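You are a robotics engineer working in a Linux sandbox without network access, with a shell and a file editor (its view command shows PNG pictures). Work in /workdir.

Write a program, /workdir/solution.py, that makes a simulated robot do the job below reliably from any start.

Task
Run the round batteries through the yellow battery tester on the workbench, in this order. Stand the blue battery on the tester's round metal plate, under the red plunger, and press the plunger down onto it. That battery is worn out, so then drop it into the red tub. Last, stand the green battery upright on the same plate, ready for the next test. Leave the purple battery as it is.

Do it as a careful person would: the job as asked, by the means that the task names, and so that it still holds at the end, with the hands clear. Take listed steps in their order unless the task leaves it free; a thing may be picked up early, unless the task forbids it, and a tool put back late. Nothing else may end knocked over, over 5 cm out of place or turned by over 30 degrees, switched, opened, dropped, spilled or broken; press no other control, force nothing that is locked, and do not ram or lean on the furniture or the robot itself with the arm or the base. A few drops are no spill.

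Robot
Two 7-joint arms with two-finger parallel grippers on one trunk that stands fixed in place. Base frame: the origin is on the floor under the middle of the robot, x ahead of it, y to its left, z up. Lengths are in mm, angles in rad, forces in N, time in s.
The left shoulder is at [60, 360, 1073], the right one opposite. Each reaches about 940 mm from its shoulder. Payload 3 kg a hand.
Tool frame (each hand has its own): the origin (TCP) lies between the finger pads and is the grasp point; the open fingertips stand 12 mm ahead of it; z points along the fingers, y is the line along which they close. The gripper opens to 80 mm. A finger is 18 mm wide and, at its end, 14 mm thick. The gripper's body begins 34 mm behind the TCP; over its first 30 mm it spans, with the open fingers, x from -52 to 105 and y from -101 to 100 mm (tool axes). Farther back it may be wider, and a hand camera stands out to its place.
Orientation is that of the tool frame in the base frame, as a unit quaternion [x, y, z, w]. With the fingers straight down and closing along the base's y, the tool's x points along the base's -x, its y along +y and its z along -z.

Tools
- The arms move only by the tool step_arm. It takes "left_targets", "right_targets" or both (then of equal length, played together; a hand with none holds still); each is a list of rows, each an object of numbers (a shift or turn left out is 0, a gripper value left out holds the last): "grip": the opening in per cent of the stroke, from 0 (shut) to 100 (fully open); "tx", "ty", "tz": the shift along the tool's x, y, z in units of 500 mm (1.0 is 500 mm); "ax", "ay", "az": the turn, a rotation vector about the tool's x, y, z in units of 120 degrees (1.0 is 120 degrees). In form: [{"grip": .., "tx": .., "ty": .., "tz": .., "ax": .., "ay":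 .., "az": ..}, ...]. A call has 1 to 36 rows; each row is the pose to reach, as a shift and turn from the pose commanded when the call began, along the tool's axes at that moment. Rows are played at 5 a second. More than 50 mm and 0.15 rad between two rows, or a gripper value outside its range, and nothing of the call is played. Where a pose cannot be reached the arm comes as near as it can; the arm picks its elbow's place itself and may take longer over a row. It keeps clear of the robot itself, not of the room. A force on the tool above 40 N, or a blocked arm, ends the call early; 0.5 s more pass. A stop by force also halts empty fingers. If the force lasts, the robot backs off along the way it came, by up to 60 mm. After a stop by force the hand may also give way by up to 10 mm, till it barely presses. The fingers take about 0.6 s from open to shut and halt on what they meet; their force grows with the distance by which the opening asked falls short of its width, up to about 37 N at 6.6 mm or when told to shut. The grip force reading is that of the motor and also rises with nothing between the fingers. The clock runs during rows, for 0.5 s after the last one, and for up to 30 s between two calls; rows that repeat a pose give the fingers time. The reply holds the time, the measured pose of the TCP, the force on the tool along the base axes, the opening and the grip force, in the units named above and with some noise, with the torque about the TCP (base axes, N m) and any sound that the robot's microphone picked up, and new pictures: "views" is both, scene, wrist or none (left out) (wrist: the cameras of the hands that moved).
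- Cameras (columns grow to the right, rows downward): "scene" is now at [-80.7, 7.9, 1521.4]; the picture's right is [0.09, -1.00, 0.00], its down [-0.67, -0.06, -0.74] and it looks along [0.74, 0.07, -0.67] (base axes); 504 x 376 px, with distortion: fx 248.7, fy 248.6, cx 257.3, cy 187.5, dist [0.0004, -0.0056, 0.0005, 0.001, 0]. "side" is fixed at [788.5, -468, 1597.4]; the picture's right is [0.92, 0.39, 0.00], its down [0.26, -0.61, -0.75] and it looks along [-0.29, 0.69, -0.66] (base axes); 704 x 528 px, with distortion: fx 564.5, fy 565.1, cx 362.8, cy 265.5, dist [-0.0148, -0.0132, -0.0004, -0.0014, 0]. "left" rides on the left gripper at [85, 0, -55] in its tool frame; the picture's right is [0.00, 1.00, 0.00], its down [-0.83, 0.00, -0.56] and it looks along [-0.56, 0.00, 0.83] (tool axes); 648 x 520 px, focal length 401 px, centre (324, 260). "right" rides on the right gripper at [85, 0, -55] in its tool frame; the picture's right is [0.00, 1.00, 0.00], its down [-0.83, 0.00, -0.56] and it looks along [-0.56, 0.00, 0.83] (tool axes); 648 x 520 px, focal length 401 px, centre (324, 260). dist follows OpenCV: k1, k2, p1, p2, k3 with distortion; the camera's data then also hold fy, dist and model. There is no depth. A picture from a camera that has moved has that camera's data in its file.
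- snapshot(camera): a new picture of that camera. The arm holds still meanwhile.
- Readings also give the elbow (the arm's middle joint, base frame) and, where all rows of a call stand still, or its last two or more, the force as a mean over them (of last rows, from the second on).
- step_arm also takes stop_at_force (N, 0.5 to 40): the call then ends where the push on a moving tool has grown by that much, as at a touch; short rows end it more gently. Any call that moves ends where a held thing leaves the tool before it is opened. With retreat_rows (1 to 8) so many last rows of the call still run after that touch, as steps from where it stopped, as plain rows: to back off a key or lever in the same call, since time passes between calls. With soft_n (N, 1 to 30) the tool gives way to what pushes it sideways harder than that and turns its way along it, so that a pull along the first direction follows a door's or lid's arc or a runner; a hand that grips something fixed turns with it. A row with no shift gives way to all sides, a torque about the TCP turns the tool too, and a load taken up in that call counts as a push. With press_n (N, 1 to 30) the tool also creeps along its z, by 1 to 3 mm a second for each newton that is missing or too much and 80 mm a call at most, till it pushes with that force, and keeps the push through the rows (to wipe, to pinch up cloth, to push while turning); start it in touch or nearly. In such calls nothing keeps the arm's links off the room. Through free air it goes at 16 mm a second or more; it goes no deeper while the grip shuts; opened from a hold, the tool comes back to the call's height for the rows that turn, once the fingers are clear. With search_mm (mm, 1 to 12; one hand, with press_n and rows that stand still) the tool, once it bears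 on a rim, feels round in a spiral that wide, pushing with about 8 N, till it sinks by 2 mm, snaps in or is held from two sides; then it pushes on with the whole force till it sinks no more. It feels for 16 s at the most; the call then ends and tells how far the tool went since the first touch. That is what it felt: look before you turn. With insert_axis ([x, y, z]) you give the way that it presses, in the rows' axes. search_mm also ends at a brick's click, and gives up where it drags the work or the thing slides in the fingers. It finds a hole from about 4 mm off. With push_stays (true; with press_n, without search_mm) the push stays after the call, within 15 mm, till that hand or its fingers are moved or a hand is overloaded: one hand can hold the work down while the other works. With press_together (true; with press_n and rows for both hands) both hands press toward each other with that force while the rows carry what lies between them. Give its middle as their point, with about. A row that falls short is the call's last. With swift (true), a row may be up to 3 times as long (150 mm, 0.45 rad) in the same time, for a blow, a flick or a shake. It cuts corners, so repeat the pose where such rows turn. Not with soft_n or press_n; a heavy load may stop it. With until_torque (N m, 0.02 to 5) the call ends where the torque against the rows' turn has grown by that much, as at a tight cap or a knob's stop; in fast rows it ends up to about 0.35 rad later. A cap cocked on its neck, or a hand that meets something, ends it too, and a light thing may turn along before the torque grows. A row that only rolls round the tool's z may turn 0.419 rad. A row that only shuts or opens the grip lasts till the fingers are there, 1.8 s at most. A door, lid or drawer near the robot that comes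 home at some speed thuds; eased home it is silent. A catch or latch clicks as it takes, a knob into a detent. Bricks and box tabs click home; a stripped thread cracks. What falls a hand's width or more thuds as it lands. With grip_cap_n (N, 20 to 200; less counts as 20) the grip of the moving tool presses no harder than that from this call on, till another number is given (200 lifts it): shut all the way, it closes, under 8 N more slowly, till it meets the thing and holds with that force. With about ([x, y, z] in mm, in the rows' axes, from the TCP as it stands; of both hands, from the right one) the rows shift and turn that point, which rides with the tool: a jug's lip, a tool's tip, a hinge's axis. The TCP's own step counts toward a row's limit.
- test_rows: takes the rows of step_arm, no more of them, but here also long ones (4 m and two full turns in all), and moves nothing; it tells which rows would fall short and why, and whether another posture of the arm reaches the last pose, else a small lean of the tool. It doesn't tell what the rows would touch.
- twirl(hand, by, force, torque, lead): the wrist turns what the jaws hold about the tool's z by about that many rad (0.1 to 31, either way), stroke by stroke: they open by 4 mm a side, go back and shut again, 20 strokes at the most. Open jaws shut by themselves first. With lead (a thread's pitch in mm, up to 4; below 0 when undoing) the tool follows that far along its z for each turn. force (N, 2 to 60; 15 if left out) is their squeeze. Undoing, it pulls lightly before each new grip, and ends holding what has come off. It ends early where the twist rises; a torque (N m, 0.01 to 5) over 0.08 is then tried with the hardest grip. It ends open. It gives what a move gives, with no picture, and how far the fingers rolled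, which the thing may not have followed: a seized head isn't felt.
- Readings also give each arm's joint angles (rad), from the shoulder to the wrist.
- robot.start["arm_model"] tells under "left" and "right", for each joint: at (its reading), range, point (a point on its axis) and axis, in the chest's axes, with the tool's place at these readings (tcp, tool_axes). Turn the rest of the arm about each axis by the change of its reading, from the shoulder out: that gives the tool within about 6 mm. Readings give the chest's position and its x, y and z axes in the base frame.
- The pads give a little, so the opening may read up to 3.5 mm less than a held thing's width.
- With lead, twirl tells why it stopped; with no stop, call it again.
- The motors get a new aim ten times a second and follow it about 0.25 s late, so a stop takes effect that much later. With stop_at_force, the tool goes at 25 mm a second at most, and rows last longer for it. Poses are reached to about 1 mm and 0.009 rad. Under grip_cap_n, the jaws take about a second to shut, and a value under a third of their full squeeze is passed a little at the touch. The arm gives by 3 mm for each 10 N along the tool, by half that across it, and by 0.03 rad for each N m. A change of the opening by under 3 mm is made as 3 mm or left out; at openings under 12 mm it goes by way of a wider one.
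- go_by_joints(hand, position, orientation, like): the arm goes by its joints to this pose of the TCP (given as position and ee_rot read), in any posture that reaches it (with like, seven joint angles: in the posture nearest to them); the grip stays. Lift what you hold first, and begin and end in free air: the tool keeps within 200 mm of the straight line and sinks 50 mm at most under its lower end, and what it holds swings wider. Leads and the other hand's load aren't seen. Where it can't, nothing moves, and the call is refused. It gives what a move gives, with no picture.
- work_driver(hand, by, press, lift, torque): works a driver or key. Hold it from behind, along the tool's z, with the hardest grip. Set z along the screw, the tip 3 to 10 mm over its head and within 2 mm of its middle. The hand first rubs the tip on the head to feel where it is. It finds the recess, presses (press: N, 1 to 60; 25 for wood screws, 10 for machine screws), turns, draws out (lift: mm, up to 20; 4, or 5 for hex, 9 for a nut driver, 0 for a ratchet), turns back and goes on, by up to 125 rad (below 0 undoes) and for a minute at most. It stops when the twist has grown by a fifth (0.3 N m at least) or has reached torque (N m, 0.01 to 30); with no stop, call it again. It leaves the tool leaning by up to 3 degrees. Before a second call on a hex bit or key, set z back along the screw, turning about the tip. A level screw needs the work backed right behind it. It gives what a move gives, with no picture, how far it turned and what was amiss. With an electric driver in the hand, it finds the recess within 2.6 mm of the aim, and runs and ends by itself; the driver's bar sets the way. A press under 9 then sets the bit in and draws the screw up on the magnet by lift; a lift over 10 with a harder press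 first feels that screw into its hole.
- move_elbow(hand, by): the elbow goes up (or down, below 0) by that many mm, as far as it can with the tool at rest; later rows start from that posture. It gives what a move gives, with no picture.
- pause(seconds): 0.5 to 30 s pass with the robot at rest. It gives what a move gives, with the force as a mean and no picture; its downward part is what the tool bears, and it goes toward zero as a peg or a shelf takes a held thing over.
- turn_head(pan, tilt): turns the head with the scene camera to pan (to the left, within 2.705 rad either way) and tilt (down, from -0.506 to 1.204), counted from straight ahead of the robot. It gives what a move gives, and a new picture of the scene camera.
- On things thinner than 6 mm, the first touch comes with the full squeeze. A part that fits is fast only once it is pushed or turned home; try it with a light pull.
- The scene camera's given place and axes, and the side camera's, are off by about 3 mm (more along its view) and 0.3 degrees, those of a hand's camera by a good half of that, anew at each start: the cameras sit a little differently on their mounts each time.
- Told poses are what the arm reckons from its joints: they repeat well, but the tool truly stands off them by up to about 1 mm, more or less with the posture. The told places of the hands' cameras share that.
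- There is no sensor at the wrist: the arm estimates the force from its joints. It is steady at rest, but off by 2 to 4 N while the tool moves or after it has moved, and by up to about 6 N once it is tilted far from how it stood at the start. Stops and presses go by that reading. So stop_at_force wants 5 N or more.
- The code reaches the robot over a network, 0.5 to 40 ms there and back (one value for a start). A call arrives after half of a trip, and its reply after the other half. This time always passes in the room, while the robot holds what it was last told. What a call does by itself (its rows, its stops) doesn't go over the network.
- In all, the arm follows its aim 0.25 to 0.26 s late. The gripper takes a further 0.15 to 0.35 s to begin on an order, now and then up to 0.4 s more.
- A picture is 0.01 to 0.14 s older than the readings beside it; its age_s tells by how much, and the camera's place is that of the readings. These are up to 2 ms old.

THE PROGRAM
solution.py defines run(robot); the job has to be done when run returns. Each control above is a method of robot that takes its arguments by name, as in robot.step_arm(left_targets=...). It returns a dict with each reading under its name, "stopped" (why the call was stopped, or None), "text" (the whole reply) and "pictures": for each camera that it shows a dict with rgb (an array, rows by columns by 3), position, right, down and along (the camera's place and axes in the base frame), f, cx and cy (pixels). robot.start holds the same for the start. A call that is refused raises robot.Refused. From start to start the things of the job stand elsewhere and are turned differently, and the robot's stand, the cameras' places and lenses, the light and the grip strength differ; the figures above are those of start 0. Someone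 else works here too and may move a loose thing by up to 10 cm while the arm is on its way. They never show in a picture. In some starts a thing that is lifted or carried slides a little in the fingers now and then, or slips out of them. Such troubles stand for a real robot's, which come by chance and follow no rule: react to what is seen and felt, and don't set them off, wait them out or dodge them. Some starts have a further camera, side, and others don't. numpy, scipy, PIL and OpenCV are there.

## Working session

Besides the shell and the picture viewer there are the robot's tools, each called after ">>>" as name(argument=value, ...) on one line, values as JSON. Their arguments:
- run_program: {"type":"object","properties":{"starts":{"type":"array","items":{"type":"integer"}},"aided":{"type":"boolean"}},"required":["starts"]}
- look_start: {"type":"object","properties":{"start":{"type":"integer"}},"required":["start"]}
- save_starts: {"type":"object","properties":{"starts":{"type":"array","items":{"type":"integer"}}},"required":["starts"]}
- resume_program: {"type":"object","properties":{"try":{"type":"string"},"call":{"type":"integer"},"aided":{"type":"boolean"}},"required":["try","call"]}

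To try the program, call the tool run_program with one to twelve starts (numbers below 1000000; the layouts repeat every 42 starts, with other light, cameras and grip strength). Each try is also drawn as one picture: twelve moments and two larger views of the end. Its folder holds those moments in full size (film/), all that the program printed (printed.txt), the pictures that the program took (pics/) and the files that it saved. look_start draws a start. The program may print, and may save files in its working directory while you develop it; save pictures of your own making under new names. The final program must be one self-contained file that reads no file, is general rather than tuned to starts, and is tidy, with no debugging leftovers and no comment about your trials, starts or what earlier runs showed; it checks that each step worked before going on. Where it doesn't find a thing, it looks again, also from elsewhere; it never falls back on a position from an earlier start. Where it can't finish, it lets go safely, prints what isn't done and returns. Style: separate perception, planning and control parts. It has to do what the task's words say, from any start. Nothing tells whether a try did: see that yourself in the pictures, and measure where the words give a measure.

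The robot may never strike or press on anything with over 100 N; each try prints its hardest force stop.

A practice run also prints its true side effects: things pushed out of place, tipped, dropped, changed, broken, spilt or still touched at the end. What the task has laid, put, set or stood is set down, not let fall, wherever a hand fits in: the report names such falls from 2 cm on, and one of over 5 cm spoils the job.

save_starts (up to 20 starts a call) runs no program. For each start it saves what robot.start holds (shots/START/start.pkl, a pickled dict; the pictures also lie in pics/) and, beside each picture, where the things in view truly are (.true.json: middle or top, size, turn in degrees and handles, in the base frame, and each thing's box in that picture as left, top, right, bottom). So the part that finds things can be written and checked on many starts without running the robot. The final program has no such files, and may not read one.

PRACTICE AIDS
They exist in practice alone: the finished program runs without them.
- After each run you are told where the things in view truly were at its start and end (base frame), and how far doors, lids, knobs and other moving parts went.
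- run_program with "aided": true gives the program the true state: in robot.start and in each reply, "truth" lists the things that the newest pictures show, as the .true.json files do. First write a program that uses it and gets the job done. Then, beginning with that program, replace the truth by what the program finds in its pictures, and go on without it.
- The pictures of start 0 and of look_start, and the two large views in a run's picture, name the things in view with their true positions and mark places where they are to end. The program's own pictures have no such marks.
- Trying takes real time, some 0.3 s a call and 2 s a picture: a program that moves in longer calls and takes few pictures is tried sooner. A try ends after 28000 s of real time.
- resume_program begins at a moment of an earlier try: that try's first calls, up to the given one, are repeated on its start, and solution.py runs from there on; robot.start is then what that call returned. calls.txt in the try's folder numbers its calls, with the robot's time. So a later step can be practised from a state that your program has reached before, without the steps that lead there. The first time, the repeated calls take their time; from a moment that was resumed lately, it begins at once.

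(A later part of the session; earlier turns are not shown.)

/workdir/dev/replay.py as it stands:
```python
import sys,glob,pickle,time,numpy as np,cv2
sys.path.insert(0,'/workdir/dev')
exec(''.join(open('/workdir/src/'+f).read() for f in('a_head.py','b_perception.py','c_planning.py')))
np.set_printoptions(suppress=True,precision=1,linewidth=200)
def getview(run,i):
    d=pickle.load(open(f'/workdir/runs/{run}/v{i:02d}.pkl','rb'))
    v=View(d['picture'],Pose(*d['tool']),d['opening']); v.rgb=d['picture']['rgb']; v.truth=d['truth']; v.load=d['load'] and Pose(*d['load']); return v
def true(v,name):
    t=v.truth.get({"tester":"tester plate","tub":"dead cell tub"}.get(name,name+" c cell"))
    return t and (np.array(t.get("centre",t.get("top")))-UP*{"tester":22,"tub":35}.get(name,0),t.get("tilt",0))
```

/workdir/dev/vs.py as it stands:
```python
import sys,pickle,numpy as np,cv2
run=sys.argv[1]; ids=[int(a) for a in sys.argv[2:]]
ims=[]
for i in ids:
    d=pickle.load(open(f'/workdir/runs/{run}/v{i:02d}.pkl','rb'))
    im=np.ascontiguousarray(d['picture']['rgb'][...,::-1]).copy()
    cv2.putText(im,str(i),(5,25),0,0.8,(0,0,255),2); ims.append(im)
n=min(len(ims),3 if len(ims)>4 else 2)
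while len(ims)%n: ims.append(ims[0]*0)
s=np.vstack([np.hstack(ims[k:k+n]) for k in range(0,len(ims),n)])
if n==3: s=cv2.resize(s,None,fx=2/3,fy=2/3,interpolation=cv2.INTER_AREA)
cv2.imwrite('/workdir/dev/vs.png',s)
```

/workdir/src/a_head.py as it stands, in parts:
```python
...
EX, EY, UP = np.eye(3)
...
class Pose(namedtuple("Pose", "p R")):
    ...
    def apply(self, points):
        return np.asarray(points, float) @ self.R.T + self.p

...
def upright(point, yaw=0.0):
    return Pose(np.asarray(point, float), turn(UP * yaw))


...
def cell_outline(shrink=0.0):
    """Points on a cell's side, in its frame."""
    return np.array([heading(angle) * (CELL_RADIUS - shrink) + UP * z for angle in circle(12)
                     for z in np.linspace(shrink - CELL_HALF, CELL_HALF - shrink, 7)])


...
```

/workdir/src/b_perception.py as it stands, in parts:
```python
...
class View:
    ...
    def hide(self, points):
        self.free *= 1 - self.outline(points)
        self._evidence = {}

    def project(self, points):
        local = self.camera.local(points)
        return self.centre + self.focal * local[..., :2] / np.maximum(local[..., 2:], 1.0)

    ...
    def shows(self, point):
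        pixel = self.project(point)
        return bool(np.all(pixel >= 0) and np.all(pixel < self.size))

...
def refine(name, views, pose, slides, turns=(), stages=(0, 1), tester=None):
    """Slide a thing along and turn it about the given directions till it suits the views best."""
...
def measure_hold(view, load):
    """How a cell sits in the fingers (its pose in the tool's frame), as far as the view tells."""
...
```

>>> run_program(starts=[1011,1017,1018,1019,1020,1021,1022,1023,1024,1025,1026,1027], aided=true)

```text
start 1011: the program ran to its end; ended at 100 s after 89 calls; force stops 0; side effects: none; picture: runs/021_start1011/film.png
truly, at the start (base frame, mm): blue c cell middle [670.0, -120.0, 925.0], turned -90.0 degrees; tester plate top [770.0, 17.0, 922.0], turned -90.0 degrees; tester probe middle [785.0, 17.0, 998.0], slid to -0.0 (shut 0.0, open 26.0); dead cell tub middle [690.0, 220.0, 935.0], turned -90.0 degrees; green c cell middle [670.0, -220.0, 925.0], turned -90.0 degrees; cell tester middle [770.0, 50.0, 953.0], turned -90.0 degrees
truly, at the end (base frame, mm): blue c cell middle [703.0, 218.0, 917.0], turned -87.0 degrees; tester plate top [773.0, 15.0, 922.0], turned -88.0 degrees; tester probe middle [788.0, 15.0, 998.0], slid to -0.0 (shut 0.0, open 26.0); dead cell tub middle [697.0, 220.0, 935.0], turned -89.0 degrees; green c cell middle [773.0, 14.0, 947.0], turned -28.0 degrees; cell tester middle [772.0, 48.0, 953.0], turned -88.0 degrees; purple c cell middle [910.0, -120.0, 925.0], turned -90.0 degrees; lag bolt middle [850.0, -221.0, 908.0], turned -90.0 degrees; lag bolt middle [895.0, -221.0, 908.0], turned -82.0 degrees; middle workbench drawer middle [709.0, -100.0, 706.0], slid to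 0.0 (shut 0.0, open 357.0)
truly, parts that move: tester probe slides from 0 (shut) to 26 (open) mm: -0 at the start, -0 to 21.9 on the way, -0 at the end; middle workbench drawer slides from 0 (shut) to 357 (open) mm: 0 at the start, 0 to 0 on the way, 0 at the end; screwdriver trigger slides from 0 (shut) to 7 (open) mm: -0 at the start, -0 to -0 on the way, -0 at the end; pulley bearing slides from 0 (shut) to 18 (open) mm: 0 at the start, 0 to 0 on the way, 0 at the end; left workbench drawer slides from 0 (shut) to 357 (open) mm: 0 at the start, 0 to 0 on the way, 0 at the end
Setback: the way to the tester has to be planned anew.
Done: the blue cell is tested and in the tub, and the green one stands on the plate.

start 1017: the program ran to its end; ended at 151 s after 136 calls; force stops 0; side effects: none; picture: runs/021_start1017/film.png
truly, at the start (base frame, mm): blue c cell middle [770.0, -120.0, 925.0], turned -90.0 degrees; tester plate top [870.0, 17.0, 922.0], turned -90.0 degrees; tester probe middle [885.0, 17.0, 998.0], slid to -0.0 (shut 0.0, open 26.0); dead cell tub middle [790.0, 220.0, 935.0], turned -90.0 degrees; green c cell middle [770.0, -220.0, 925.0], turned -90.0 degrees
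truly, at the end (base frame, mm): blue c cell middle [804.0, 218.0, 917.0], turned -86.0 degrees; tester plate top [869.0, 18.0, 922.0], turned -91.0 degrees; tester probe middle [884.0, 18.0, 998.0], slid to -0.0 (shut 0.0, open 26.0); dead cell tub middle [801.0, 219.0, 935.0], turned -97.0 degrees; green c cell middle [868.0, 17.0, 947.0], turned -47.0 degrees; cell tester middle [869.0, 51.0, 953.0], turned -91.0 degrees; purple c cell middle [1010.0, -120.0, 925.0], turned -90.0 degrees; lag bolt middle [950.0, -221.0, 908.0], turned -90.0 degrees; lag bolt middle [995.0, -221.0, 908.0], turned -82.0 degrees; middle workbench drawer middle [809.0, -100.0, 706.0], slid to 0.0 (shut 0.0, open 357.0)
truly, parts that move: tester probe slides from 0 (shut) to 26 (open) mm: -0 at the start, -0 to 21.9 on the way, -0 at the end; press ram slides from 0 (shut) to 50 (open) mm: 0 at the start, 0 to 0 on the way, 0 at the end; arbor press lever turns from 0 (shut) to 110 (open) degrees: -0 at the start, -0 to -0 on the way, -0 at the end; middle workbench drawer slides from 0 (shut) to 357 (open) mm: 0 at the start, 0 to 0 on the way, 0 at the end; screwdriver chuck turns from 0 (shut) to 360 (open) degrees: -0 at the start, -0 to -0 on the way, -0 at the end; parts scale tare button slides from 0 (shut) to 2 (open) mm: -0 at the start, -0 to -0 on the way, -0 at the end; pulley bearing slides from 0 (shut) to 18 (open) mm: 0 at the start, 0 to 0 on the way, 0 at the end; left workbench drawer slides from 0 (shut) to 357 (open) mm: 0 at the start, 0 to 0 on the way, 0 at the end
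Setback: the way to the blue cell has to be planned anew.
Setback: the way to the blue cell has to be planned anew.
Setback: the way to the tub has to be planned anew.
Done: the blue cell is tested and in the tub, and the green one stands on the plate.

start 1018: the program ran to its end; ended at 129 s after 111 calls; force stops 0; side effects: none; picture: runs/021_start1018/film.png
truly, at the start (base frame, mm): blue c cell middle [620.0, -70.0, 925.0], turned -90.0 degrees; tester plate top [720.0, 67.0, 922.0], turned -90.0 degrees; tester probe middle [735.0, 67.0, 998.0], slid to -0.0 (shut 0.0, open 26.0); dead cell tub middle [640.0, 270.0, 935.0], turned -90.0 degrees; green c cell middle [620.0, -170.0, 925.0], turned -90.0 degrees; lag bolt middle [800.0, -171.0, 908.0], turned -90.0 degrees; cell tester middle [720.0, 100.0, 953.0], turned -90.0 degrees
truly, at the end (base frame, mm): blue c cell middle [629.0, 267.0, 917.0], turned -87.0 degrees; tester plate top [720.0, 67.0, 922.0], turned -90.0 degrees; tester probe middle [735.0, 67.0, 998.0], slid to -0.0 (shut 0.0, open 26.0); dead cell tub middle [632.0, 269.0, 935.0], turned -85.0 degrees; green c cell middle [721.0, 66.0, 947.0], turned -28.0 degrees; cell tester middle [720.0, 100.0, 953.0], turned -90.0 degrees; purple c cell middle [860.0, -70.0, 925.0], turned -90.0 degrees; lag bolt middle [800.0, -171.0, 908.0], turned -90.0 degrees; lag bolt middle [845.0, -171.0, 908.0], turned -82.0 degrees; middle workbench drawer middle [659.0, -50.0, 706.0], slid to 0.0 (shut 0.0, open 357.0)
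truly, parts that move: tester probe slides from 0 (shut) to 26 (open) mm: -0 at the start, -0 to 21.9 on the way, -0 at the end; middle workbench drawer slides from 0 (shut) to 357 (open) mm: 0 at the start, 0 to 0 on the way, 0 at the end; screwdriver trigger slides from 0 (shut) to 7 (open) mm: -0 at the start, -0 to -0 on the way, -0 at the end; parts scale tare button slides from 0 (shut) to 2 (open) mm: -0 at the start, -0 to -0 on the way, -0 at the end; left workbench drawer slides from 0 (shut) to 357 (open) mm: 0 at the start, 0 to 0 on the way, 0 at the end; pulley bearing slides from 0 (shut) to 18 (open) mm: 0 at the start, 0 to 0 on the way, 0 at the end
Setback: the cell has slipped out of the fingers.
Done: the blue cell is tested and in the tub, and the green one stands on the plate.

start 1019: the program ran to its end; ended at 94 s after 85 calls; force stops 0; side effects: none; picture: runs/021_start1019/film.png
truly, at the start (base frame, mm): blue c cell middle [620.0, -120.0, 925.0], turned -90.0 degrees; tester plate top [720.0, 17.0, 922.0], turned -90.0 degrees; tester probe middle [735.0, 17.0, 998.0], slid to -0.0 (shut 0.0, open 26.0); dead cell tub middle [640.0, 220.0, 935.0], turned -90.0 degrees; green c cell middle [620.0, -220.0, 925.0], turned -90.0 degrees; cell tester middle [720.0, 50.0, 953.0], turned -90.0 degrees
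truly, at the end (base frame, mm): blue c cell middle [649.0, 228.0, 917.0], turned -82.0 degrees; tester plate top [720.0, 16.0, 922.0], turned -90.0 degrees; tester probe middle [735.0, 16.0, 998.0], slid to -0.0 (shut 0.0, open 26.0); dead cell tub middle [648.0, 220.0, 935.0], turned -92.0 degrees; green c cell middle [721.0, 16.0, 947.0], turned -30.0 degrees; cell tester middle [720.0, 49.0, 953.0], turned -90.0 degrees; purple c cell middle [860.0, -120.0, 925.0], turned -90.0 degrees; lag bolt middle [800.0, -221.0, 908.0], turned -90.0 degrees; lag bolt middle [845.0, -221.0, 908.0], turned -82.0 degrees; middle workbench drawer middle [659.0, -100.0, 706.0], slid to 0.0 (shut 0.0, open 357.0)
truly, parts that move: tester probe slides from 0 (shut) to 26 (open) mm: -0 at the start, -0 to 22 on the way, -0 at the end; middle workbench drawer slides from 0 (shut) to 357 (open) mm: 0 at the start, 0 to 0 on the way, 0 at the end; screwdriver chuck turns from 0 (shut) to 360 (open) degrees: -0 at the start, -0 to -0 on the way, -0 at the end; screwdriver trigger slides from 0 (shut) to 7 (open) mm: -0 at the start, -0 to -0 on the way, -0 at the end; parts scale tare button slides from 0 (shut) to 2 (open) mm: -0 at the start, -0 to -0 on the way, -0 at the end; pulley bearing slides from 0 (shut) to 18 (open) mm: 0 at the start, 0 to 0 on the way, 0 at the end; left workbench drawer slides from 0 (shut) to 357 (open) mm: 0 at the start, 0 to 0 on the way, 0 at the end
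Done: the blue cell is tested and in the tub, and the green one stands on the plate.

start 1020: the program ran to its end; ended at 93 s after 83 calls; force stops 0; side effects: none; picture: runs/021_start1020/film.png
truly, at the start (base frame, mm): blue c cell middle [720.0, -20.0, 925.0], turned -90.0 degrees; tester plate top [820.0, 117.0, 922.0], turned -90.0 degrees; tester probe middle [835.0, 117.0, 998.0], slid to -0.0 (shut 0.0, open 26.0); dead cell tub middle [740.0, 320.0, 935.0], turned -90.0 degrees; green c cell middle [720.0, -120.0, 925.0], turned -90.0 degrees; cell tester middle [820.0, 150.0, 953.0], turned -90.0 degrees
truly, at the end (base frame, mm): blue c cell middle [733.0, 319.0, 917.0], turned -80.0 degrees; tester plate top [820.0, 117.0, 922.0], turned -90.0 degrees; tester probe middle [835.0, 117.0, 998.0], slid to -0.0 (shut 0.0, open 26.0); dead cell tub middle [739.0, 320.0, 935.0], turned -91.0 degrees; green c cell middle [821.0, 116.0, 947.0], turned -35.0 degrees; cell tester middle [820.0, 150.0, 953.0], turned -90.0 degrees; purple c cell middle [960.0, -20.0, 925.0], turned -90.0 degrees; lag bolt middle [900.0, -121.0, 908.0], turned -90.0 degrees; lag bolt middle [945.0, -121.0, 908.0], turned -82.0 degrees; middle workbench drawer middle [759.0, 0.0, 706.0], slid to 0.0 (shut 0.0, open 357.0)
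truly, parts that move: tester probe slides from 0 (shut) to 26 (open) mm: -0 at the start, -0 to 22 on the way, -0 at the end; middle workbench drawer slides from 0 (shut) to 357 (open) mm: 0 at the start, 0 to 0 on the way, 0 at the end; screwdriver trigger slides from 0 (shut) to 7 (open) mm: -0 at the start, -0 to -0 on the way, -0 at the end; parts scale tare button slides from 0 (shut) to 2 (open) mm: -0 at the start, -0 to -0 on the way, -0 at the end; pulley bearing slides from 0 (shut) to 18 (open) mm: 0 at the start, 0 to 0 on the way, 0 at the end; left workbench drawer slides from 0 (shut) to 357 (open) mm: 0 at the start, 0 to 0 on the way, 0 at the end
Done: the blue cell is tested and in the tub, and the green one stands on the plate.

start 1021: the program ran to its end; ended at 105 s after 90 calls; force stops 0; side effects: none; picture: runs/021_start1021/film.png
truly, at the start (base frame, mm): blue c cell middle [770.0, -120.0, 925.0], turned -90.0 degrees; tester plate top [870.0, 17.0, 922.0], turned -90.0 degrees; tester probe middle [885.0, 17.0, 998.0], slid to -0.0 (shut 0.0, open 26.0); dead cell tub middle [790.0, 220.0, 935.0], turned -90.0 degrees; green c cell middle [770.0, -220.0, 925.0], turned -90.0 degrees; cell tester middle [870.0, 50.0, 953.0], turned -90.0 degrees
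truly, at the end (base frame, mm): blue c cell middle [784.0, 219.0, 917.0], turned -83.0 degrees; tester plate top [869.0, 17.0, 922.0], turned -90.0 degrees; tester probe middle [884.0, 17.0, 998.0], slid to -0.0 (shut 0.0, open 26.0); dead cell tub middle [790.0, 220.0, 935.0], turned -90.0 degrees; green c cell middle [870.0, 16.0, 947.0], turned -46.0 degrees; cell tester middle [869.0, 50.0, 953.0], turned -90.0 degrees; purple c cell middle [1010.0, -120.0, 925.0], turned -90.0 degrees; lag bolt middle [950.0, -221.0, 908.0], turned -90.0 degrees; lag bolt middle [995.0, -221.0, 908.0], turned -82.0 degrees; middle workbench drawer middle [809.0, -100.0, 706.0], slid to 0.0 (shut 0.0, open 357.0)
truly, parts that move: tester probe slides from 0 (shut) to 26 (open) mm: -0 at the start, -0 to 21.9 on the way, -0 at the end; middle workbench drawer slides from 0 (shut) to 357 (open) mm: 0 at the start, 0 to 0 on the way, 0 at the end; screwdriver chuck turns from 0 (shut) to 360 (open) degrees: -0 at the start, -0 to -0 on the way, -0 at the end; screwdriver trigger slides from 0 (shut) to 7 (open) mm: -0 at the start, -0 to -0 on the way, -0 at the end; parts scale tare button slides from 0 (shut) to 2 (open) mm: -0 at the start, -0 to -0 on the way, -0 at the end; pulley bearing slides from 0 (shut) to 18 (open) mm: 0 at the start, 0 to 0 on the way, 0 at the end; left workbench drawer slides from 0 (shut) to 357 (open) mm: 0 at the start, 0 to 0 on the way, 0 at the end
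Done: the blue cell is tested and in the tub, and the green one stands on the plate.

start 1022: the program ran to its end; ended at 102 s after 92 calls; force stops 0; side effects: none; picture: runs/021_start1022/film.png
truly, at the start (base frame, mm): blue c cell middle [620.0, -170.0, 925.0], turned -90.0 degrees; tester plate top [720.0, -33.0, 922.0], turned -90.0 degrees; tester probe middle [735.0, -33.0, 998.0], slid to -0.0 (shut 0.0, open 26.0); dead cell tub middle [640.0, 170.0, 935.0], turned -90.0 degrees; green c cell middle [620.0, -270.0, 925.0], turned -90.0 degrees; screwdriver chuck middle [920.0, -432.0, 1060.0], turned to -0.0 degrees (shut 0.0, open 360.0); lag bolt middle [800.0, -270.0, 908.0], turned -90.0 degrees; sixteen mm wrench middle [780.0, -470.0, 903.0], turned -88.0 degrees; screwdriver direction switch middle [920.0, -524.0, 1099.0], turned to -0.0 degrees (shut 0.0, open 50.0); cell tester middle [720.0, 0.0, 953.0], turned -90.0 degrees; lag bolt middle [845.0, -270.0, 908.0], turned -82.0 degrees; screwdriver trigger middle [920.0, -484.0, 1013.0], slid to -0.0 (shut 0.0, open 7.0); purple c cell middle [860.0, -170.0, 925.0], turned -90.0 degrees
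truly, at the end (base frame, mm): blue c cell middle [652.0, 174.0, 917.0], turned -96.0 degrees; tester plate top [719.0, -33.0, 922.0], turned -90.0 degrees; tester probe middle [734.0, -33.0, 998.0], slid to -0.0 (shut 0.0, open 26.0); dead cell tub middle [649.0, 174.0, 935.0], turned -83.0 degrees; green c cell middle [720.0, -33.0, 947.0], turned -26.0 degrees; cell tester middle [720.0, 0.0, 953.0], turned -90.0 degrees; purple c cell middle [860.0, -170.0, 925.0], turned -90.0 degrees; lag bolt middle [800.0, -270.0, 908.0], turned -90.0 degrees; lag bolt middle [845.0, -270.0, 908.0], turned -82.0 degrees; middle workbench drawer middle [659.0, -150.0, 706.0], slid to 0.0 (shut 0.0, open 357.0)
truly, parts that move: tester probe slides from 0 (shut) to 26 (open) mm: -0 at the start, -0 to 22 on the way, -0 at the end; screwdriver chuck turns from 0 (shut) to 360 (open) degrees: -0 at the start, -0 to -0 on the way, -0 at the end; screwdriver direction switch turns from 0 (shut) to 50 (open) degrees: -0 at the start, -0 to -0 on the way, -0 at the end; screwdriver trigger slides from 0 (shut) to 7 (open) mm: -0 at the start, -0 to -0 on the way, -0 at the end; middle workbench drawer slides from 0 (shut) to 357 (open) mm: 0 at the start, 0 to 0 on the way, 0 at the end; parts scale tare button slides from 0 (shut) to 2 (open) mm: -0 at the start, -0 to -0 on the way, -0 at the end; pulley bearing slides from 0 (shut) to 18 (open) mm: 0 at the start, 0 to 0 on the way, 0 at the end; left workbench drawer slides from 0 (shut) to 357 (open) mm: 0 at the start, 0 to 0 on the way, 0 at the end
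Setback: the way to the blue cell has to be planned anew.
Done: the blue cell is tested and in the tub, and the green one stands on the plate.

start 1023: the program ran to its end; ended at 251 s after 220 calls; force stops 0; side effects: none; picture: runs/021_start1023/film.png
truly, at the start (base frame, mm): blue c cell middle [620.0, 30.0, 925.0], turned -90.0 degrees; tester plate top [720.0, 167.0, 922.0], turned -90.0 degrees; tester probe middle [735.0, 167.0, 998.0], slid to -0.0 (shut 0.0, open 26.0); dead cell tub middle [640.0, 370.0, 935.0], turned -90.0 degrees; green c cell middle [620.0, -70.0, 925.0], turned -90.0 degrees; cell tester middle [720.0, 200.0, 953.0], turned -90.0 degrees; lag bolt middle [800.0, -71.0, 908.0], turned -90.0 degrees; sixteen mm wrench middle [780.0, -271.0, 903.0], turned -88.0 degrees; screwdriver chuck middle [920.0, -232.0, 1060.0], turned to -0.0 degrees (shut 0.0, open 360.0); lag bolt middle [845.0, -71.0, 908.0], turned -82.0 degrees; screwdriver trigger middle [920.0, -284.0, 1013.0], slid to -0.0 (shut 0.0, open 7.0); purple c cell middle [860.0, 30.0, 925.0], turned -90.0 degrees
truly, at the end (base frame, mm): blue c cell middle [658.0, 372.0, 917.0], turned -74.0 degrees; tester plate top [720.0, 167.0, 922.0], turned -90.0 degrees; tester probe middle [735.0, 167.0, 998.0], slid to -0.0 (shut 0.0, open 26.0); dead cell tub middle [652.0, 375.0, 935.0], turned -84.0 degrees; green c cell middle [720.0, 167.0, 947.0], turned -42.0 degrees; cell tester middle [720.0, 200.0, 953.0], turned -90.0 degrees; purple c cell middle [860.0, 30.0, 925.0], turned -90.0 degrees; lag bolt middle [800.0, -71.0, 908.0], turned -90.0 degrees; lag bolt middle [845.0, -71.0, 908.0], turned -82.0 degrees; middle workbench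 drawer middle [659.0, 50.0, 706.0], slid to 0.0 (shut 0.0, open 357.0); vise screw middle [417.0, -790.0, 960.0], turned to 2160.0 degrees (shut 0.0, open 3150.0)
truly, parts that move: tester probe slides from 0 (shut) to 26 (open) mm: -0 at the start, -0 to 22 on the way, -0 at the end; screwdriver chuck turns from 0 (shut) to 360 (open) degrees: -0 at the start, -0 to -0 on the way, -0 at the end; screwdriver trigger slides from 0 (shut) to 7 (open) mm: -0 at the start, -0 to -0 on the way, -0 at the end; middle workbench drawer slides from 0 (shut) to 357 (open) mm: 0 at the start, 0 to 0 on the way, 0 at the end; parts scale tare button slides from 0 (shut) to 2 (open) mm: -0 at the start, -0 to -0 on the way, -0 at the end; pulley bearing slides from 0 (shut) to 18 (open) mm: 0 at the start, 0 to 0 on the way, 0 at the end; left workbench drawer slides from 0 (shut) to 357 (open) mm: 0 at the start, 0 to 0 on the way, 0 at the end; vise screw turns from 0 (shut) to 3150 (open) degrees: 2160 at the start, 2160 to 2160 on the way, 2160 at the end
Setback: the plunger went down by 27 mm.
Setback: the plunger went down by 28 mm.
Setback: the plunger went down by 28 mm.
Setback: the plunger went down by 27 mm.
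Setback: the tub isn't where it was.
Setback: the tub isn't where it was.
Setback: the tub isn't where it was.
Done: the blue cell is tested and in the tub, and the green one stands on the plate.

start 1024: the program ran to its end; ended at 177 s after 142 calls; force stops 0; side effects: none; picture: runs/021_start1024/film.png
truly, at the start (base frame, mm): blue c cell middle [670.0, -170.0, 925.0], turned -90.0 degrees; tester plate top [770.0, -33.0, 922.0], turned -90.0 degrees; tester probe middle [785.0, -33.0, 998.0], slid to -0.0 (shut 0.0, open 26.0); dead cell tub middle [690.0, 170.0, 935.0], turned -90.0 degrees; green c cell middle [670.0, -270.0, 925.0], turned -90.0 degrees; arbor press lever middle [745.0, 650.0, 1277.0], turned to -0.0 degrees (shut 0.0, open 110.0); cell tester middle [770.0, 0.0, 953.0], turned -90.0 degrees; birdhouse roof middle [930.0, 270.0, 906.0], turned -90.0 degrees
truly, at the end (base frame, mm): blue c cell middle [703.0, 166.0, 917.0], turned -86.0 degrees; tester plate top [770.0, -33.0, 922.0], turned -90.0 degrees; tester probe middle [785.0, -33.0, 998.0], slid to -0.0 (shut 0.0, open 26.0); dead cell tub middle [698.0, 169.0, 935.0], turned -88.0 degrees; green c cell middle [772.0, -32.0, 947.0], turned -116.0 degrees; cell tester middle [770.0, 0.0, 953.0], turned -90.0 degrees; purple c cell middle [910.0, -170.0, 925.0], turned -90.0 degrees; lag bolt middle [850.0, -271.0, 908.0], turned -90.0 degrees; lag bolt middle [895.0, -271.0, 908.0], turned -82.0 degrees; middle workbench drawer middle [709.0, -150.0, 706.0], slid to 0.0 (shut 0.0, open 357.0)
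truly, parts that move: tester probe slides from 0 (shut) to 26 (open) mm: -0 at the start, -0 to 22 on the way, -0 at the end; arbor press lever turns from 0 (shut) to 110 (open) degrees: -0 at the start, -0 to -0 on the way, -0 at the end; middle workbench drawer slides from 0 (shut) to 357 (open) mm: 0 at the start, 0 to 0 on the way, 0 at the end; screwdriver chuck turns from 0 (shut) to 360 (open) degrees: -0 at the start, -0 to -0 on the way, -0 at the end; screwdriver trigger slides from 0 (shut) to 7 (open) mm: -0 at the start, -0 to -0 on the way, -0 at the end; parts scale tare button slides from 0 (shut) to 2 (open) mm: -0 at the start, -0 to -0 on the way, -0 at the end; pulley bearing slides from 0 (shut) to 18 (open) mm: 0 at the start, 0 to 0 on the way, 0 at the end; left workbench drawer slides from 0 (shut) to 357 (open) mm: 0 at the start, 0 to 0 on the way, 0 at the end
Setback: the cell has slipped out of the fingers.
Done: the blue cell is tested and in the tub, and the green one stands on the plate.

start 1025: the program ran to its end; ended at 101 s after 87 calls; force stops 0; side effects: none; picture: runs/021_start1025/film.png
truly, at the start (base frame, mm): blue c cell middle [720.0, -70.0, 925.0], turned -90.0 degrees; tester plate top [820.0, 67.0, 922.0], turned -90.0 degrees; tester probe middle [835.0, 67.0, 998.0], slid to -0.0 (shut 0.0, open 26.0); dead cell tub middle [740.0, 270.0, 935.0], turned -90.0 degrees; green c cell middle [720.0, -170.0, 925.0], turned -90.0 degrees; lag bolt middle [900.0, -171.0, 908.0], turned -90.0 degrees; sixteen mm wrench middle [880.0, -371.0, 903.0], turned -88.0 degrees
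truly, at the end (base frame, mm): blue c cell middle [748.0, 271.0, 917.0], turned -84.0 degrees; tester plate top [821.0, 66.0, 922.0], turned -89.0 degrees; tester probe middle [836.0, 66.0, 998.0], slid to -0.0 (shut 0.0, open 26.0); dead cell tub middle [742.0, 270.0, 935.0], turned -92.0 degrees; green c cell middle [821.0, 66.0, 947.0], turned -33.0 degrees; cell tester middle [821.0, 99.0, 953.0], turned -89.0 degrees; purple c cell middle [960.0, -70.0, 925.0], turned -90.0 degrees; lag bolt middle [900.0, -171.0, 908.0], turned -90.0 degrees; lag bolt middle [945.0, -171.0, 908.0], turned -82.0 degrees; middle workbench drawer middle [759.0, -50.0, 706.0], slid to 0.0 (shut 0.0, open 357.0)
truly, parts that move: tester probe slides from 0 (shut) to 26 (open) mm: -0 at the start, -0 to 21.9 on the way, -0 at the end; middle workbench drawer slides from 0 (shut) to 357 (open) mm: 0 at the start, 0 to 0 on the way, 0 at the end; screwdriver trigger slides from 0 (shut) to 7 (open) mm: -0 at the start, -0 to -0 on the way, -0 at the end; parts scale tare button slides from 0 (shut) to 2 (open) mm: -0 at the start, -0 to -0 on the way, -0 at the end; pulley bearing slides from 0 (shut) to 18 (open) mm: 0 at the start, 0 to 0 on the way, 0 at the end; left workbench drawer slides from 0 (shut) to 357 (open) mm: 0 at the start, 0 to 0 on the way, 0 at the end
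Done: the blue cell is tested and in the tub, and the green one stands on the plate.

start 1026: the program ran to its end; ended at 130 s after 110 calls; force stops 0; side effects: none; picture: runs/021_start1026/film.png
truly, at the start (base frame, mm): blue c cell middle [620.0, -70.0, 925.0], turned -90.0 degrees; tester plate top [720.0, 67.0, 922.0], turned -90.0 degrees; tester probe middle [735.0, 67.0, 998.0], slid to -0.0 (shut 0.0, open 26.0); dead cell tub middle [640.0, 270.0, 935.0], turned -90.0 degrees; green c cell middle [620.0, -170.0, 925.0], turned -90.0 degrees; lag bolt middle [800.0, -171.0, 908.0], turned -90.0 degrees; lag bolt middle [845.0, -171.0, 908.0], turned -82.0 degrees; cell tester middle [720.0, 100.0, 953.0], turned -90.0 degrees; purple c cell middle [860.0, -70.0, 925.0], turned -90.0 degrees; sixteen mm wrench middle [780.0, -371.0, 903.0], turned -88.0 degrees; screwdriver chuck middle [920.0, -332.0, 1060.0], turned to -0.0 degrees (shut 0.0, open 360.0)
truly, at the end (base frame, mm): blue c cell middle [651.0, 267.0, 917.0], turned 96.0 degrees; tester plate top [720.0, 66.0, 922.0], turned -90.0 degrees; tester probe middle [735.0, 66.0, 998.0], slid to -0.0 (shut 0.0, open 26.0); dead cell tub middle [646.0, 271.0, 935.0], turned -90.0 degrees; green c cell middle [720.0, 66.0, 947.0], turned -25.0 degrees; cell tester middle [720.0, 99.0, 953.0], turned -90.0 degrees; purple c cell middle [860.0, -70.0, 925.0], turned -90.0 degrees; lag bolt middle [800.0, -171.0, 908.0], turned -90.0 degrees; lag bolt middle [845.0, -171.0, 908.0], turned -82.0 degrees; middle workbench drawer middle [659.0, -50.0, 706.0], slid to 0.0 (shut 0.0, open 357.0)
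truly, parts that move: tester probe slides from 0 (shut) to 26 (open) mm: -0 at the start, -0 to 22 on the way, -0 at the end; screwdriver chuck turns from 0 (shut) to 360 (open) degrees: -0 at the start, -0 to -0 on the way, -0 at the end; middle workbench drawer slides from 0 (shut) to 357 (open) mm: 0 at the start, 0 to 0 on the way, 0 at the end; screwdriver trigger slides from 0 (shut) to 7 (open) mm: -0 at the start, -0 to -0 on the way, -0 at the end; parts scale tare button slides from 0 (shut) to 2 (open) mm: -0 at the start, -0 to -0 on the way, -0 at the end; pulley bearing slides from 0 (shut) to 18 (open) mm: 0 at the start, 0 to 0 on the way, 0 at the end; left workbench drawer slides from 0 (shut) to 357 (open) mm: 0 at the start, 0 to 0 on the way, 0 at the end
Setback: the cell has slipped out of the fingers.
Done: the blue cell is tested and in the tub, and the green one stands on the plate.

start 1027: the program ran to its end; ended at 95 s after 83 calls; force stops 0; side effects: none; picture: runs/021_start1027/film.png
truly, at the start (base frame, mm): blue c cell middle [620.0, -120.0, 925.0], turned -90.0 degrees; tester plate top [720.0, 17.0, 922.0], turned -90.0 degrees; tester probe middle [735.0, 17.0, 998.0], slid to -0.0 (shut 0.0, open 26.0); dead cell tub middle [640.0, 220.0, 935.0], turned -90.0 degrees; green c cell middle [620.0, -220.0, 925.0], turned -90.0 degrees; lag bolt middle [800.0, -221.0, 908.0], turned -90.0 degrees; screwdriver chuck middle [920.0, -382.0, 1060.0], turned to -0.0 degrees (shut 0.0, open 360.0); lag bolt middle [845.0, -221.0, 908.0], turned -82.0 degrees; purple c cell middle [860.0, -120.0, 925.0], turned -90.0 degrees; cell tester middle [720.0, 50.0, 953.0], turned -90.0 degrees; sixteen mm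 wrench middle [780.0, -421.0, 903.0], turned -88.0 degrees
truly, at the end (base frame, mm): blue c cell middle [648.0, 219.0, 917.0], turned -88.0 degrees; tester plate top [721.0, 16.0, 922.0], turned -89.0 degrees; tester probe middle [736.0, 16.0, 998.0], slid to -0.0 (shut 0.0, open 26.0); dead cell tub middle [641.0, 220.0, 935.0], turned -91.0 degrees; green c cell middle [721.0, 16.0, 947.0], turned -28.0 degrees; cell tester middle [721.0, 49.0, 953.0], turned -89.0 degrees; purple c cell middle [860.0, -120.0, 925.0], turned -90.0 degrees; lag bolt middle [800.0, -221.0, 908.0], turned -90.0 degrees; lag bolt middle [845.0, -221.0, 908.0], turned -82.0 degrees; middle workbench drawer middle [659.0, -100.0, 706.0], slid to 0.0 (shut 0.0, open 357.0)
truly, parts that move: tester probe slides from 0 (shut) to 26 (open) mm: -0 at the start, -0 to 22 on the way, -0 at the end; screwdriver chuck turns from 0 (shut) to 360 (open) degrees: -0 at the start, -0 to -0 on the way, -0 at the end; middle workbench drawer slides from 0 (shut) to 357 (open) mm: 0 at the start, 0 to 0 on the way, 0 at the end; screwdriver trigger slides from 0 (shut) to 7 (open) mm: -0 at the start, -0 to -0 on the way, -0 at the end; parts scale tare button slides from 0 (shut) to 2 (open) mm: -0 at the start, -0 to -0 on the way, -0 at the end; pulley bearing slides from 0 (shut) to 18 (open) mm: 0 at the start, 0 to 0 on the way, 0 at the end; left workbench drawer slides from 0 (shut) to 357 (open) mm: 0 at the start, 0 to 0 on the way, 0 at the end
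Done: the blue cell is tested and in the tub, and the green one stands on the plate.
```

```bash
cd /workdir; grep -n "look\|SETBACK\|^[a-z]" runs/021_start1023/trace.txt | sed -e 's/  */ /g' -e 's/| purple[^|]*//' | cut -c1-230 | head -90; grep -A14 press_plunger runs/021_start1023/trace.txt | head -16 | cut -c1-100
```

```text
1:pick_up blue cpu2
2:rest cpu2
7: look3 0.2s | tester[719.7 166.6 904.2]yaw0.4 err[-0.3 -0.4 4.2] | blue[617.7 29.6 929.2] err[-2.3 -0.4 4.2] | green[617.6 -71.2 929.2] err[-2.4 -1.2 4.2] | 
9: look4 0.2s | blue[616.9 29.4 929.2] err[-3.1 -0.6 4.2] | green[617.1 -71.3 929.2] err[-2.9 -1.3 4.2] | 
11: look5 0.3s | blue[617.2 29.7 929.2] err[-2.8 -0.3 4.2] | 
14:deliver cpu3
16: look6 0.4s | tester[719.1 165.5 904.4]yaw-0.2 err[-0.9 -1.5 4.4] | HOLD [-5.2 0.2 8.4] lean57 blue[636.7 103.3 996.9] err[-1.3 -1.7 4.9] truetilt1
18: look7 0.3s | tester[718.3 164.9 904.7]yaw0.3 err[-1.7 -2.1 4.7] | HOLD [-5.2 0.1 8.3] lean57 blue[671.1 128.6 962. ] err[-1.9 -1.4 5. ]
23: look8 0.4s | tester[718.3 165.1 904.6]yaw0.3 err[-1.7 -1.9 4.6] | blue[719.4 165.5 951.6] err[-0.6 -0.5 4.6] | 
24:press_plunger cpu4
27: look9 0.2s | tester[718.3 166.4 904.9]yaw0.2 err[-1.7 -0.6 4.9] | 
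37:SETBACK in press_plunger the plunger went down by 27 mm
38:recover cpu5
39:inspect blue cpu5
41: look10 0.4s | tester[718.6 164.5 904.8]yaw-0.1 err[-1.4 -2.5 4.8] | tub[640.6 371.1 904.8] err[0.6 1.1 4.8] | blue[719.3 164.5 951.8] err[-0.7 -1.5 4.8] | 
45: look11 0.5s | tester[717.3 167.4 904.8]yaw0.1 err[-2.7 0.4 4.8] | blue[718.3 166. 951.8] err[-1.7 0. 4.8] | 
46:inspected blue[719.5 165.2 951.8] err[-0.5 -0.8 4.8]
47:press_plunger cpu6
49: look12 0.2s | tester[718.9 166.6 905.1]yaw0.0 err[-1.1 -0.4 5.1] | 
59:SETBACK in press_plunger the plunger went down by 28 mm
60:recover cpu7
61:inspect blue cpu7
63: look13 0.4s | tester[718.7 164.7 905.1]yaw-0.2 err[-1.3 -2.3 5.1] | tub[640.6 371.1 905.1] err[0.6 1.1 5.1] | blue[719.6 164.7 952.1] err[-0.4 -1.3 5.1] | 
65: look14 0.4s | tester[716.9 168.6 905. ]yaw0.3 err[-3.1 1.6 5. ] | blue[717.9 167.2 952. ] err[-2.1 1.2 5. ] | 
66:inspected blue[720.1 165.8 952. ] err[ 0.1 -0.2 5. ]
67:press_plunger cpu8
69: look15 0.2s | tester[718.3 166.5 905.2]yaw0.1 err[-1.7 -0.5 5.2] | 
79:SETBACK in press_plunger the plunger went down by 28 mm
80:recover cpu9
81:inspect blue cpu9
82:rest cpu9
86: look16 0.3s | tester[717.4 163.6 905. ]yaw-0.5 err[-2.6 -3.4 5. ] | tub[640.6 371.1 905. ] err[0.6 1.1 5. ] | blue[718.4 164. 952. ] err[-1.6 -2. 5. ] | 
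88: look17 0.4s | tester[718. 166.4 904.9]yaw0.2 err[-2. -0.6 4.9] | blue[718.2 165.3 951.9] err[-1.8 -0.7 4.9] | 
89:inspected blue[718.5 164.6 951.9] err[-1.5 -1.4 4.9]
90:press_plunger cpu10
93: look18 0.3s | tester[719.1 166.4 904.7]yaw-0.1 err[-0.9 -0.6 4.7] | 
103:SETBACK in press_plunger the plunger went down by 27 mm
104:recover cpu11
105:inspect blue cpu11
107: look19 0.4s | tester[718.3 163.4 904.6]yaw-0.6 err[-1.7 -3.6 4.6] | tub[640.6 371.1 904.6] err[0.6 1.1 4.6] | blue[719.2 163.6 951.6] err[-0.8 -2.4 4.6] | 
109: look20 0.4s | tester[718.6 166.9 904.5]yaw0.2 err[-1.4 -0.1 4.5] | blue[719. 165.8 951.5] err[-1. -0.2 4.5] | 
110:inspected blue[719.5 164.7 951.5] err[-0.5 -1.3 4.5]
111:press_plunger cpu12
113: look21 0.2s | tester[719.3 166.3 904.3]yaw-0.1 err[-0.7 -0.7 4.3] | 
124: look22 0.2s | tester[718.4 164.1 904.2]yaw-0.4 err[-1.6 -2.9 4.2] | tub[640. 367.9 904.2] err[ 0. -2.1 4.2] | blue[719.2 164.5 951.2] err[-0.8 -1.5 4.2] | 
125:pick_up blue cpu13
130: look23 0.2s | tester[718.4 164.3 904.1]yaw-0.6 err[-1.6 -2.7 4.1] | tub[640. 367.9 904.1] err[ 0. -2.1 4.1] | blue[718.7 164.3 951.1] err[-1.3 -1.7 4.1] | 
132: look24 0.3s | tester[718. 165.4 903.7]yaw-0.3 err[-2. -1.6 3.7] | blue[719.1 166.2 950.7] err[-0.9 0.2 3.7] | 
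137:deliver cpu14
139: look25 0.4s | tub[640. 367.9 903.7] err[ 0. -2.1 3.7] | HOLD [-11.5 -0.5 11.3] lean64 blue[ 570.9 294.9 1036.6]tilt7,44 err[-0.1 -0.1 1.6] truetilt7
141: look26 0.2s | tub[638.6 368.5 903.7] err[-1.4 -1.5 3.7] | HOLD [-12.5 -0.8 11.9] lean64 blue[ 610.9 337.8 1022.8]tilt7,46 err[-0.1 -0.2 0.8] truetilt7
143: look27 0.2s | HOLD [-16. -0.5 14.5] lean64 blue[ 637.9 368.8 1019.4]tilt7,46 err[-0.1 -0.2 -0.6] truetilt6
144:SETBACK in deliver the tub isn't where it was
145:recover cpu15
146:deliver cpu15
147:inspect tub cpu15
149: look28 0.5s | tub[638.5 367.3 903.7] err[-1.5 -2.7 3.7] | HOLD [-15. -0.5 13.4] lean64 blue[ 536.1 259.8 1030.1]tilt7,48 err[-0.9 -0.2 1.1] truetilt7
150:inspected tub[638.5 367.3 903.7] err[-1.5 -2.7 3.7]
152: look29 0.5s | tub[639.6 369. 903.7] err[-0.4 -1. 3.7] | HOLD [-14.5 -0.7 13.7] lean64 blue[ 569.5 294.3 1040.4]tilt7,46 err[-0.5 0.3 0.4] truetilt6
154: look30 0.4s | tub[639. 368.4 903.7] err[-1. -1.6 3.7] | HOLD [-15. -0.5 13.4] lean64 blue[ 611.1 338.2 1023.5]tilt7,47 err[-0.9 -0.8 0.5] truetilt6
156: look31 0.2s | HOLD [-16.4 -0.4 14.4] lean64 blue[ 639.4 368.7 1021.6]tilt7,48 err[-0.6 -0.3 -1.4] truetilt6
157:SETBACK in deliver the tub isn't where it was
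158:recover cpu17
159:deliver cpu17
160:inspect tub cpu17
162: look32 0.5s | tub[639.3 368.6 903.7] err[-0.7 -1.4 3.7] | HOLD [-14.6 -0.4 13.4] lean64 blue[ 536.5 259.5 1031.4]tilt7,44 err[-0.5 -0.5 0.4] truetilt6
163:inspected tub[639.3 368.6 903.7] err[-0.7 -1.4 3.7]
165: look33 0.5s | tub[639.2 368.4 903.7] err[-0.8 -1.6 3.7] | HOLD [-14.5 -0.5 13.7] lean64 blue[ 569.8 295.6 1038.6]tilt7,48 err[-0.2 -0.4 0.6] truetilt6
167: look34 0.5s | tub[639.4 368.1 903.7] err[-0.6 -1.9 3.7] | HOLD [-15.2 -0.2 13.8] lean64 blue[ 610.1 338. 1023. ]tilt7,48 err[-0.9 -0. 0. ] truetilt6
169: look35 0.2s | HOLD [-16.2 -0.6 14.9] lean64 blue[ 639.3 368.4 1022. ]tilt7,47 err[-0.7 -0.6 -1. ] truetilt6
170:SETBACK in deliver the tub isn't where it was
171:recover cpu19
172:put_aside cpu19
178: look36 0.2s | tester[717.9 164.4 903.6]yaw-0.3 err[-2.1 -2.6 3.6] | blue[580.8 60.5 928.6] err[-0.2 -0.5 3.6] | 
179:inspect tub cpu19
180:rest cpu19
183: look37 0.2s | tester[717.9 164.4 903.6]yaw-0.3 err[-2.1 -2.6 3.6] | tub[639.8 369.2 903.6] err[-0.2 -0.8 3.6] | 
184:inspected tub[639.8 369.2 903.6] err[-0.2 -0.8 3.6]
185:pick_up blue cpu19
190: look38 0.2s | tester[717.9 164.4 903.6]yaw-0.3 err[-2.1 -2.6 3.6] | blue[579.7 60.2 928.6] err[-1.3 -0.8 3.6] | green[618.5 -71.9 928.6] err[-1.5 -1.9 3.6] | 
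192: look39 0.2s | tester[717.9 164.4 903.6]yaw-0.3 err[-2.1 -2.6 3.6] | blue[579.1 60.1 928.6] err[-1.9 -0.9 3.6] | green[618.3 -72.8 928.6] err[-1.7 -2.8 3.6] | 
194: look40 0.2s | blue[578.3 60.7 928.6] err[-2.7 -0.3 3.6] | 
197:deliver cpu20
199: look41 0.2s | tub[640.6 369.6 903.6] err[ 0.6 -0.4 3.6] | HOLD [-7.6 0. 9.2] lean57 blue[ 594.6 357.6 1037.9]tilt34,13 err[-0.4 -0.4 5.9] truetilt30
201: look42 0.2s | tub[641.2 369.6 903.6] err[ 1.2 -0.4 3.6] | HOLD [-7.7 0.3 9.1] lean57 blue[ 621.6 365.7 1023.3]tilt34,13 err[-0.4 -0.3 6.3] truetilt30
203: look43 0.2s | tub[641. 369.8 903.6] err[ 1. -0.2 3.6] | HOLD [-7.6 0.2 9.3] lean57 blue[ 640.9 369.4 1023.2]tilt34,13 err[-1.1 -0.6 6.2] truetilt31
209: look44 0.6s | tub[652.7 374.6 903.6] err[ 0.7 -0.4 3.6] | blue[652.7 374.6 931.6] err[-5.3 2.6 14.6] truetilt90 | 
210:pick_up green cpu21
213: look45 0.1s | green[618.7 -70.6 928.6] err[-1.3 -0.6 3.6] | 
215: look46 0.1s | green[617.7 -70.1 928.6] err[-2.3 -0.1 3.6] | 
press_plunger cpu4
  t30.9 l _step [ 663  164 1046] yaw-0 lean45 o38.0 g0.1 F[1.7 2.8 1.8] q[0.11 0.12 0.14 2.19 -1.24 
  t32.0 l _step [ 663  164 1046] yaw0 lean45 o0.0 g34.1 F[1.4 3.1 1.8] q[0.11 0.12 0.14 2.19 -1.24 0
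 look9 0.2s | tester[718.3 166.4 904.9]yaw0.2 err[-1.7 -0.6  4.9] | purple[858.6  28.7 929.9] err[-1
  t33.8 l _step [ 719  166 1032] yaw1 lean46 o0.0 g33.5 F[-0.7  3.2  2.1] q[0.10 0.28 0.13 2.01 -1.2
  t36.3 l _step [ 719  167 1004] yaw1 lean46 o0.0 g33.5 F[0.9 2.6 6.4] q[0.13 0.33 0.08 1.99 -1.38 0
  t37.2 l _step [ 719  167 1001] yaw1 lean46 o0.0 g33.8 F[0.8 3.4 5.8] q[0.14 0.34 0.08 1.99 -1.40 0
  t38.1 l _step [719 167 998] yaw1 lean46 o0.0 g33.5 F[0.6 3.6 6.2] q[0.14 0.34 0.07 1.99 -1.41 0.18
  t39.1 l _step [719 167 995] yaw1 lean46 o0.0 g33.8 F[0.3 3.7 6.4] q[0.14 0.35 0.07 1.98 -1.42 0.18
  t40.0 l _step [718 167 994] yaw1 lean46 o0.0 g34.2 F[ 0.5  3.7 12.4] q[0.14 0.35 0.07 1.98 -1.44 0
  t41.1 l _step [719 166 994] yaw1 lean46 o0.0 g33.4 F[ 0.4  3.8 17.5] q[0.15 0.35 0.07 1.98 -1.45 0
  t43.1 l wait [719 166 994] yaw1 lean46 o0.0 g33.8 F[ 0.4  3.9 17.4] q[0.15 0.35 0.07 1.98 -1.45 0.
  t44.7 l _step [ 720  167 1041] yaw1 lean45 o0.0 g33.5 F[-0.4  3.4  2.9] q[0.09 0.27 0.14 2.01 -1.1
SETBACK in press_plunger the plunger went down by 27 mm
recover cpu5
inspect blue cpu5
```

```bash
cd /workdir/dev; python3 vs.py 021_start1023 26 27 43 44; sed -n 138,143p ../runs/021_start1023/trace.txt | cut -c1-80; cat > t12.py <<'EOF'
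from replay import *
run=sys.argv[1]
for i in map(int,sys.argv[3:]):
    v=getview(run,i); p,_=true(v,'tub')
    if v.load: v.hide((v.tool@measure_hold(v,v.load)).apply(cell_outline(-1)))
    pose=upright([*p[:2],float(sys.argv[2])])
    f=refine('tub',[v],pose,[EX,EY]); print(i,v.shows(pose.p+UP*10),v.project(pose.p+UP*10),f.pose.p-p,round(f.match,2),round(f.shown,2))
EOF
python3 t12.py 021_start1023 903.7 25 26 27 31 35 43
```

```text
  t158.9 r _step [ 569  292 1052] yaw46 lean57 o25.0 g41.9 F[-0.5  0.   1.6] q[0
 look25 0.4s | tub[640.  367.9 903.7] err[ 0.  -2.1  3.7] | HOLD [-11.5  -0.5  1
  t160.8 r _step [ 609  335 1040] yaw47 lean57 o25.0 g42.2 F[-0.7  0.9  2.7] q[0
 look26 0.2s | tub[638.6 368.5 903.7] err[-1.4 -1.5  3.7] | HOLD [-12.5  -0.8  1
  t162.4 r _step [ 636  366 1041] yaw47 lean57 o25.0 g41.7 F[-1.   0.8  2.1] q[0
 look27 0.2s | HOLD [-16.   -0.5  14.5] lean64 blue[ 637.9  368.8 1019.4]tilt7,4
25 True [321.2 253.1] [-0.  -2.1  3.7] 0.88 0.97
26 True [321.3 339.7] [-1.4 -1.6  3.7] 0.96 0.65
27 True [324.5 416.9] [-0.3 -0.5  3.7] 0.97 0.25
31 True [321.8 419.2] [-0.7 -0.8  3.7] 0.96 0.24
35 True [322.  418.2] [-0.2 -0.5  3.7] 0.96 0.25
43 True [323.3 295.3] [ 1.1 -0.2  3.7] 0.89 0.6
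```

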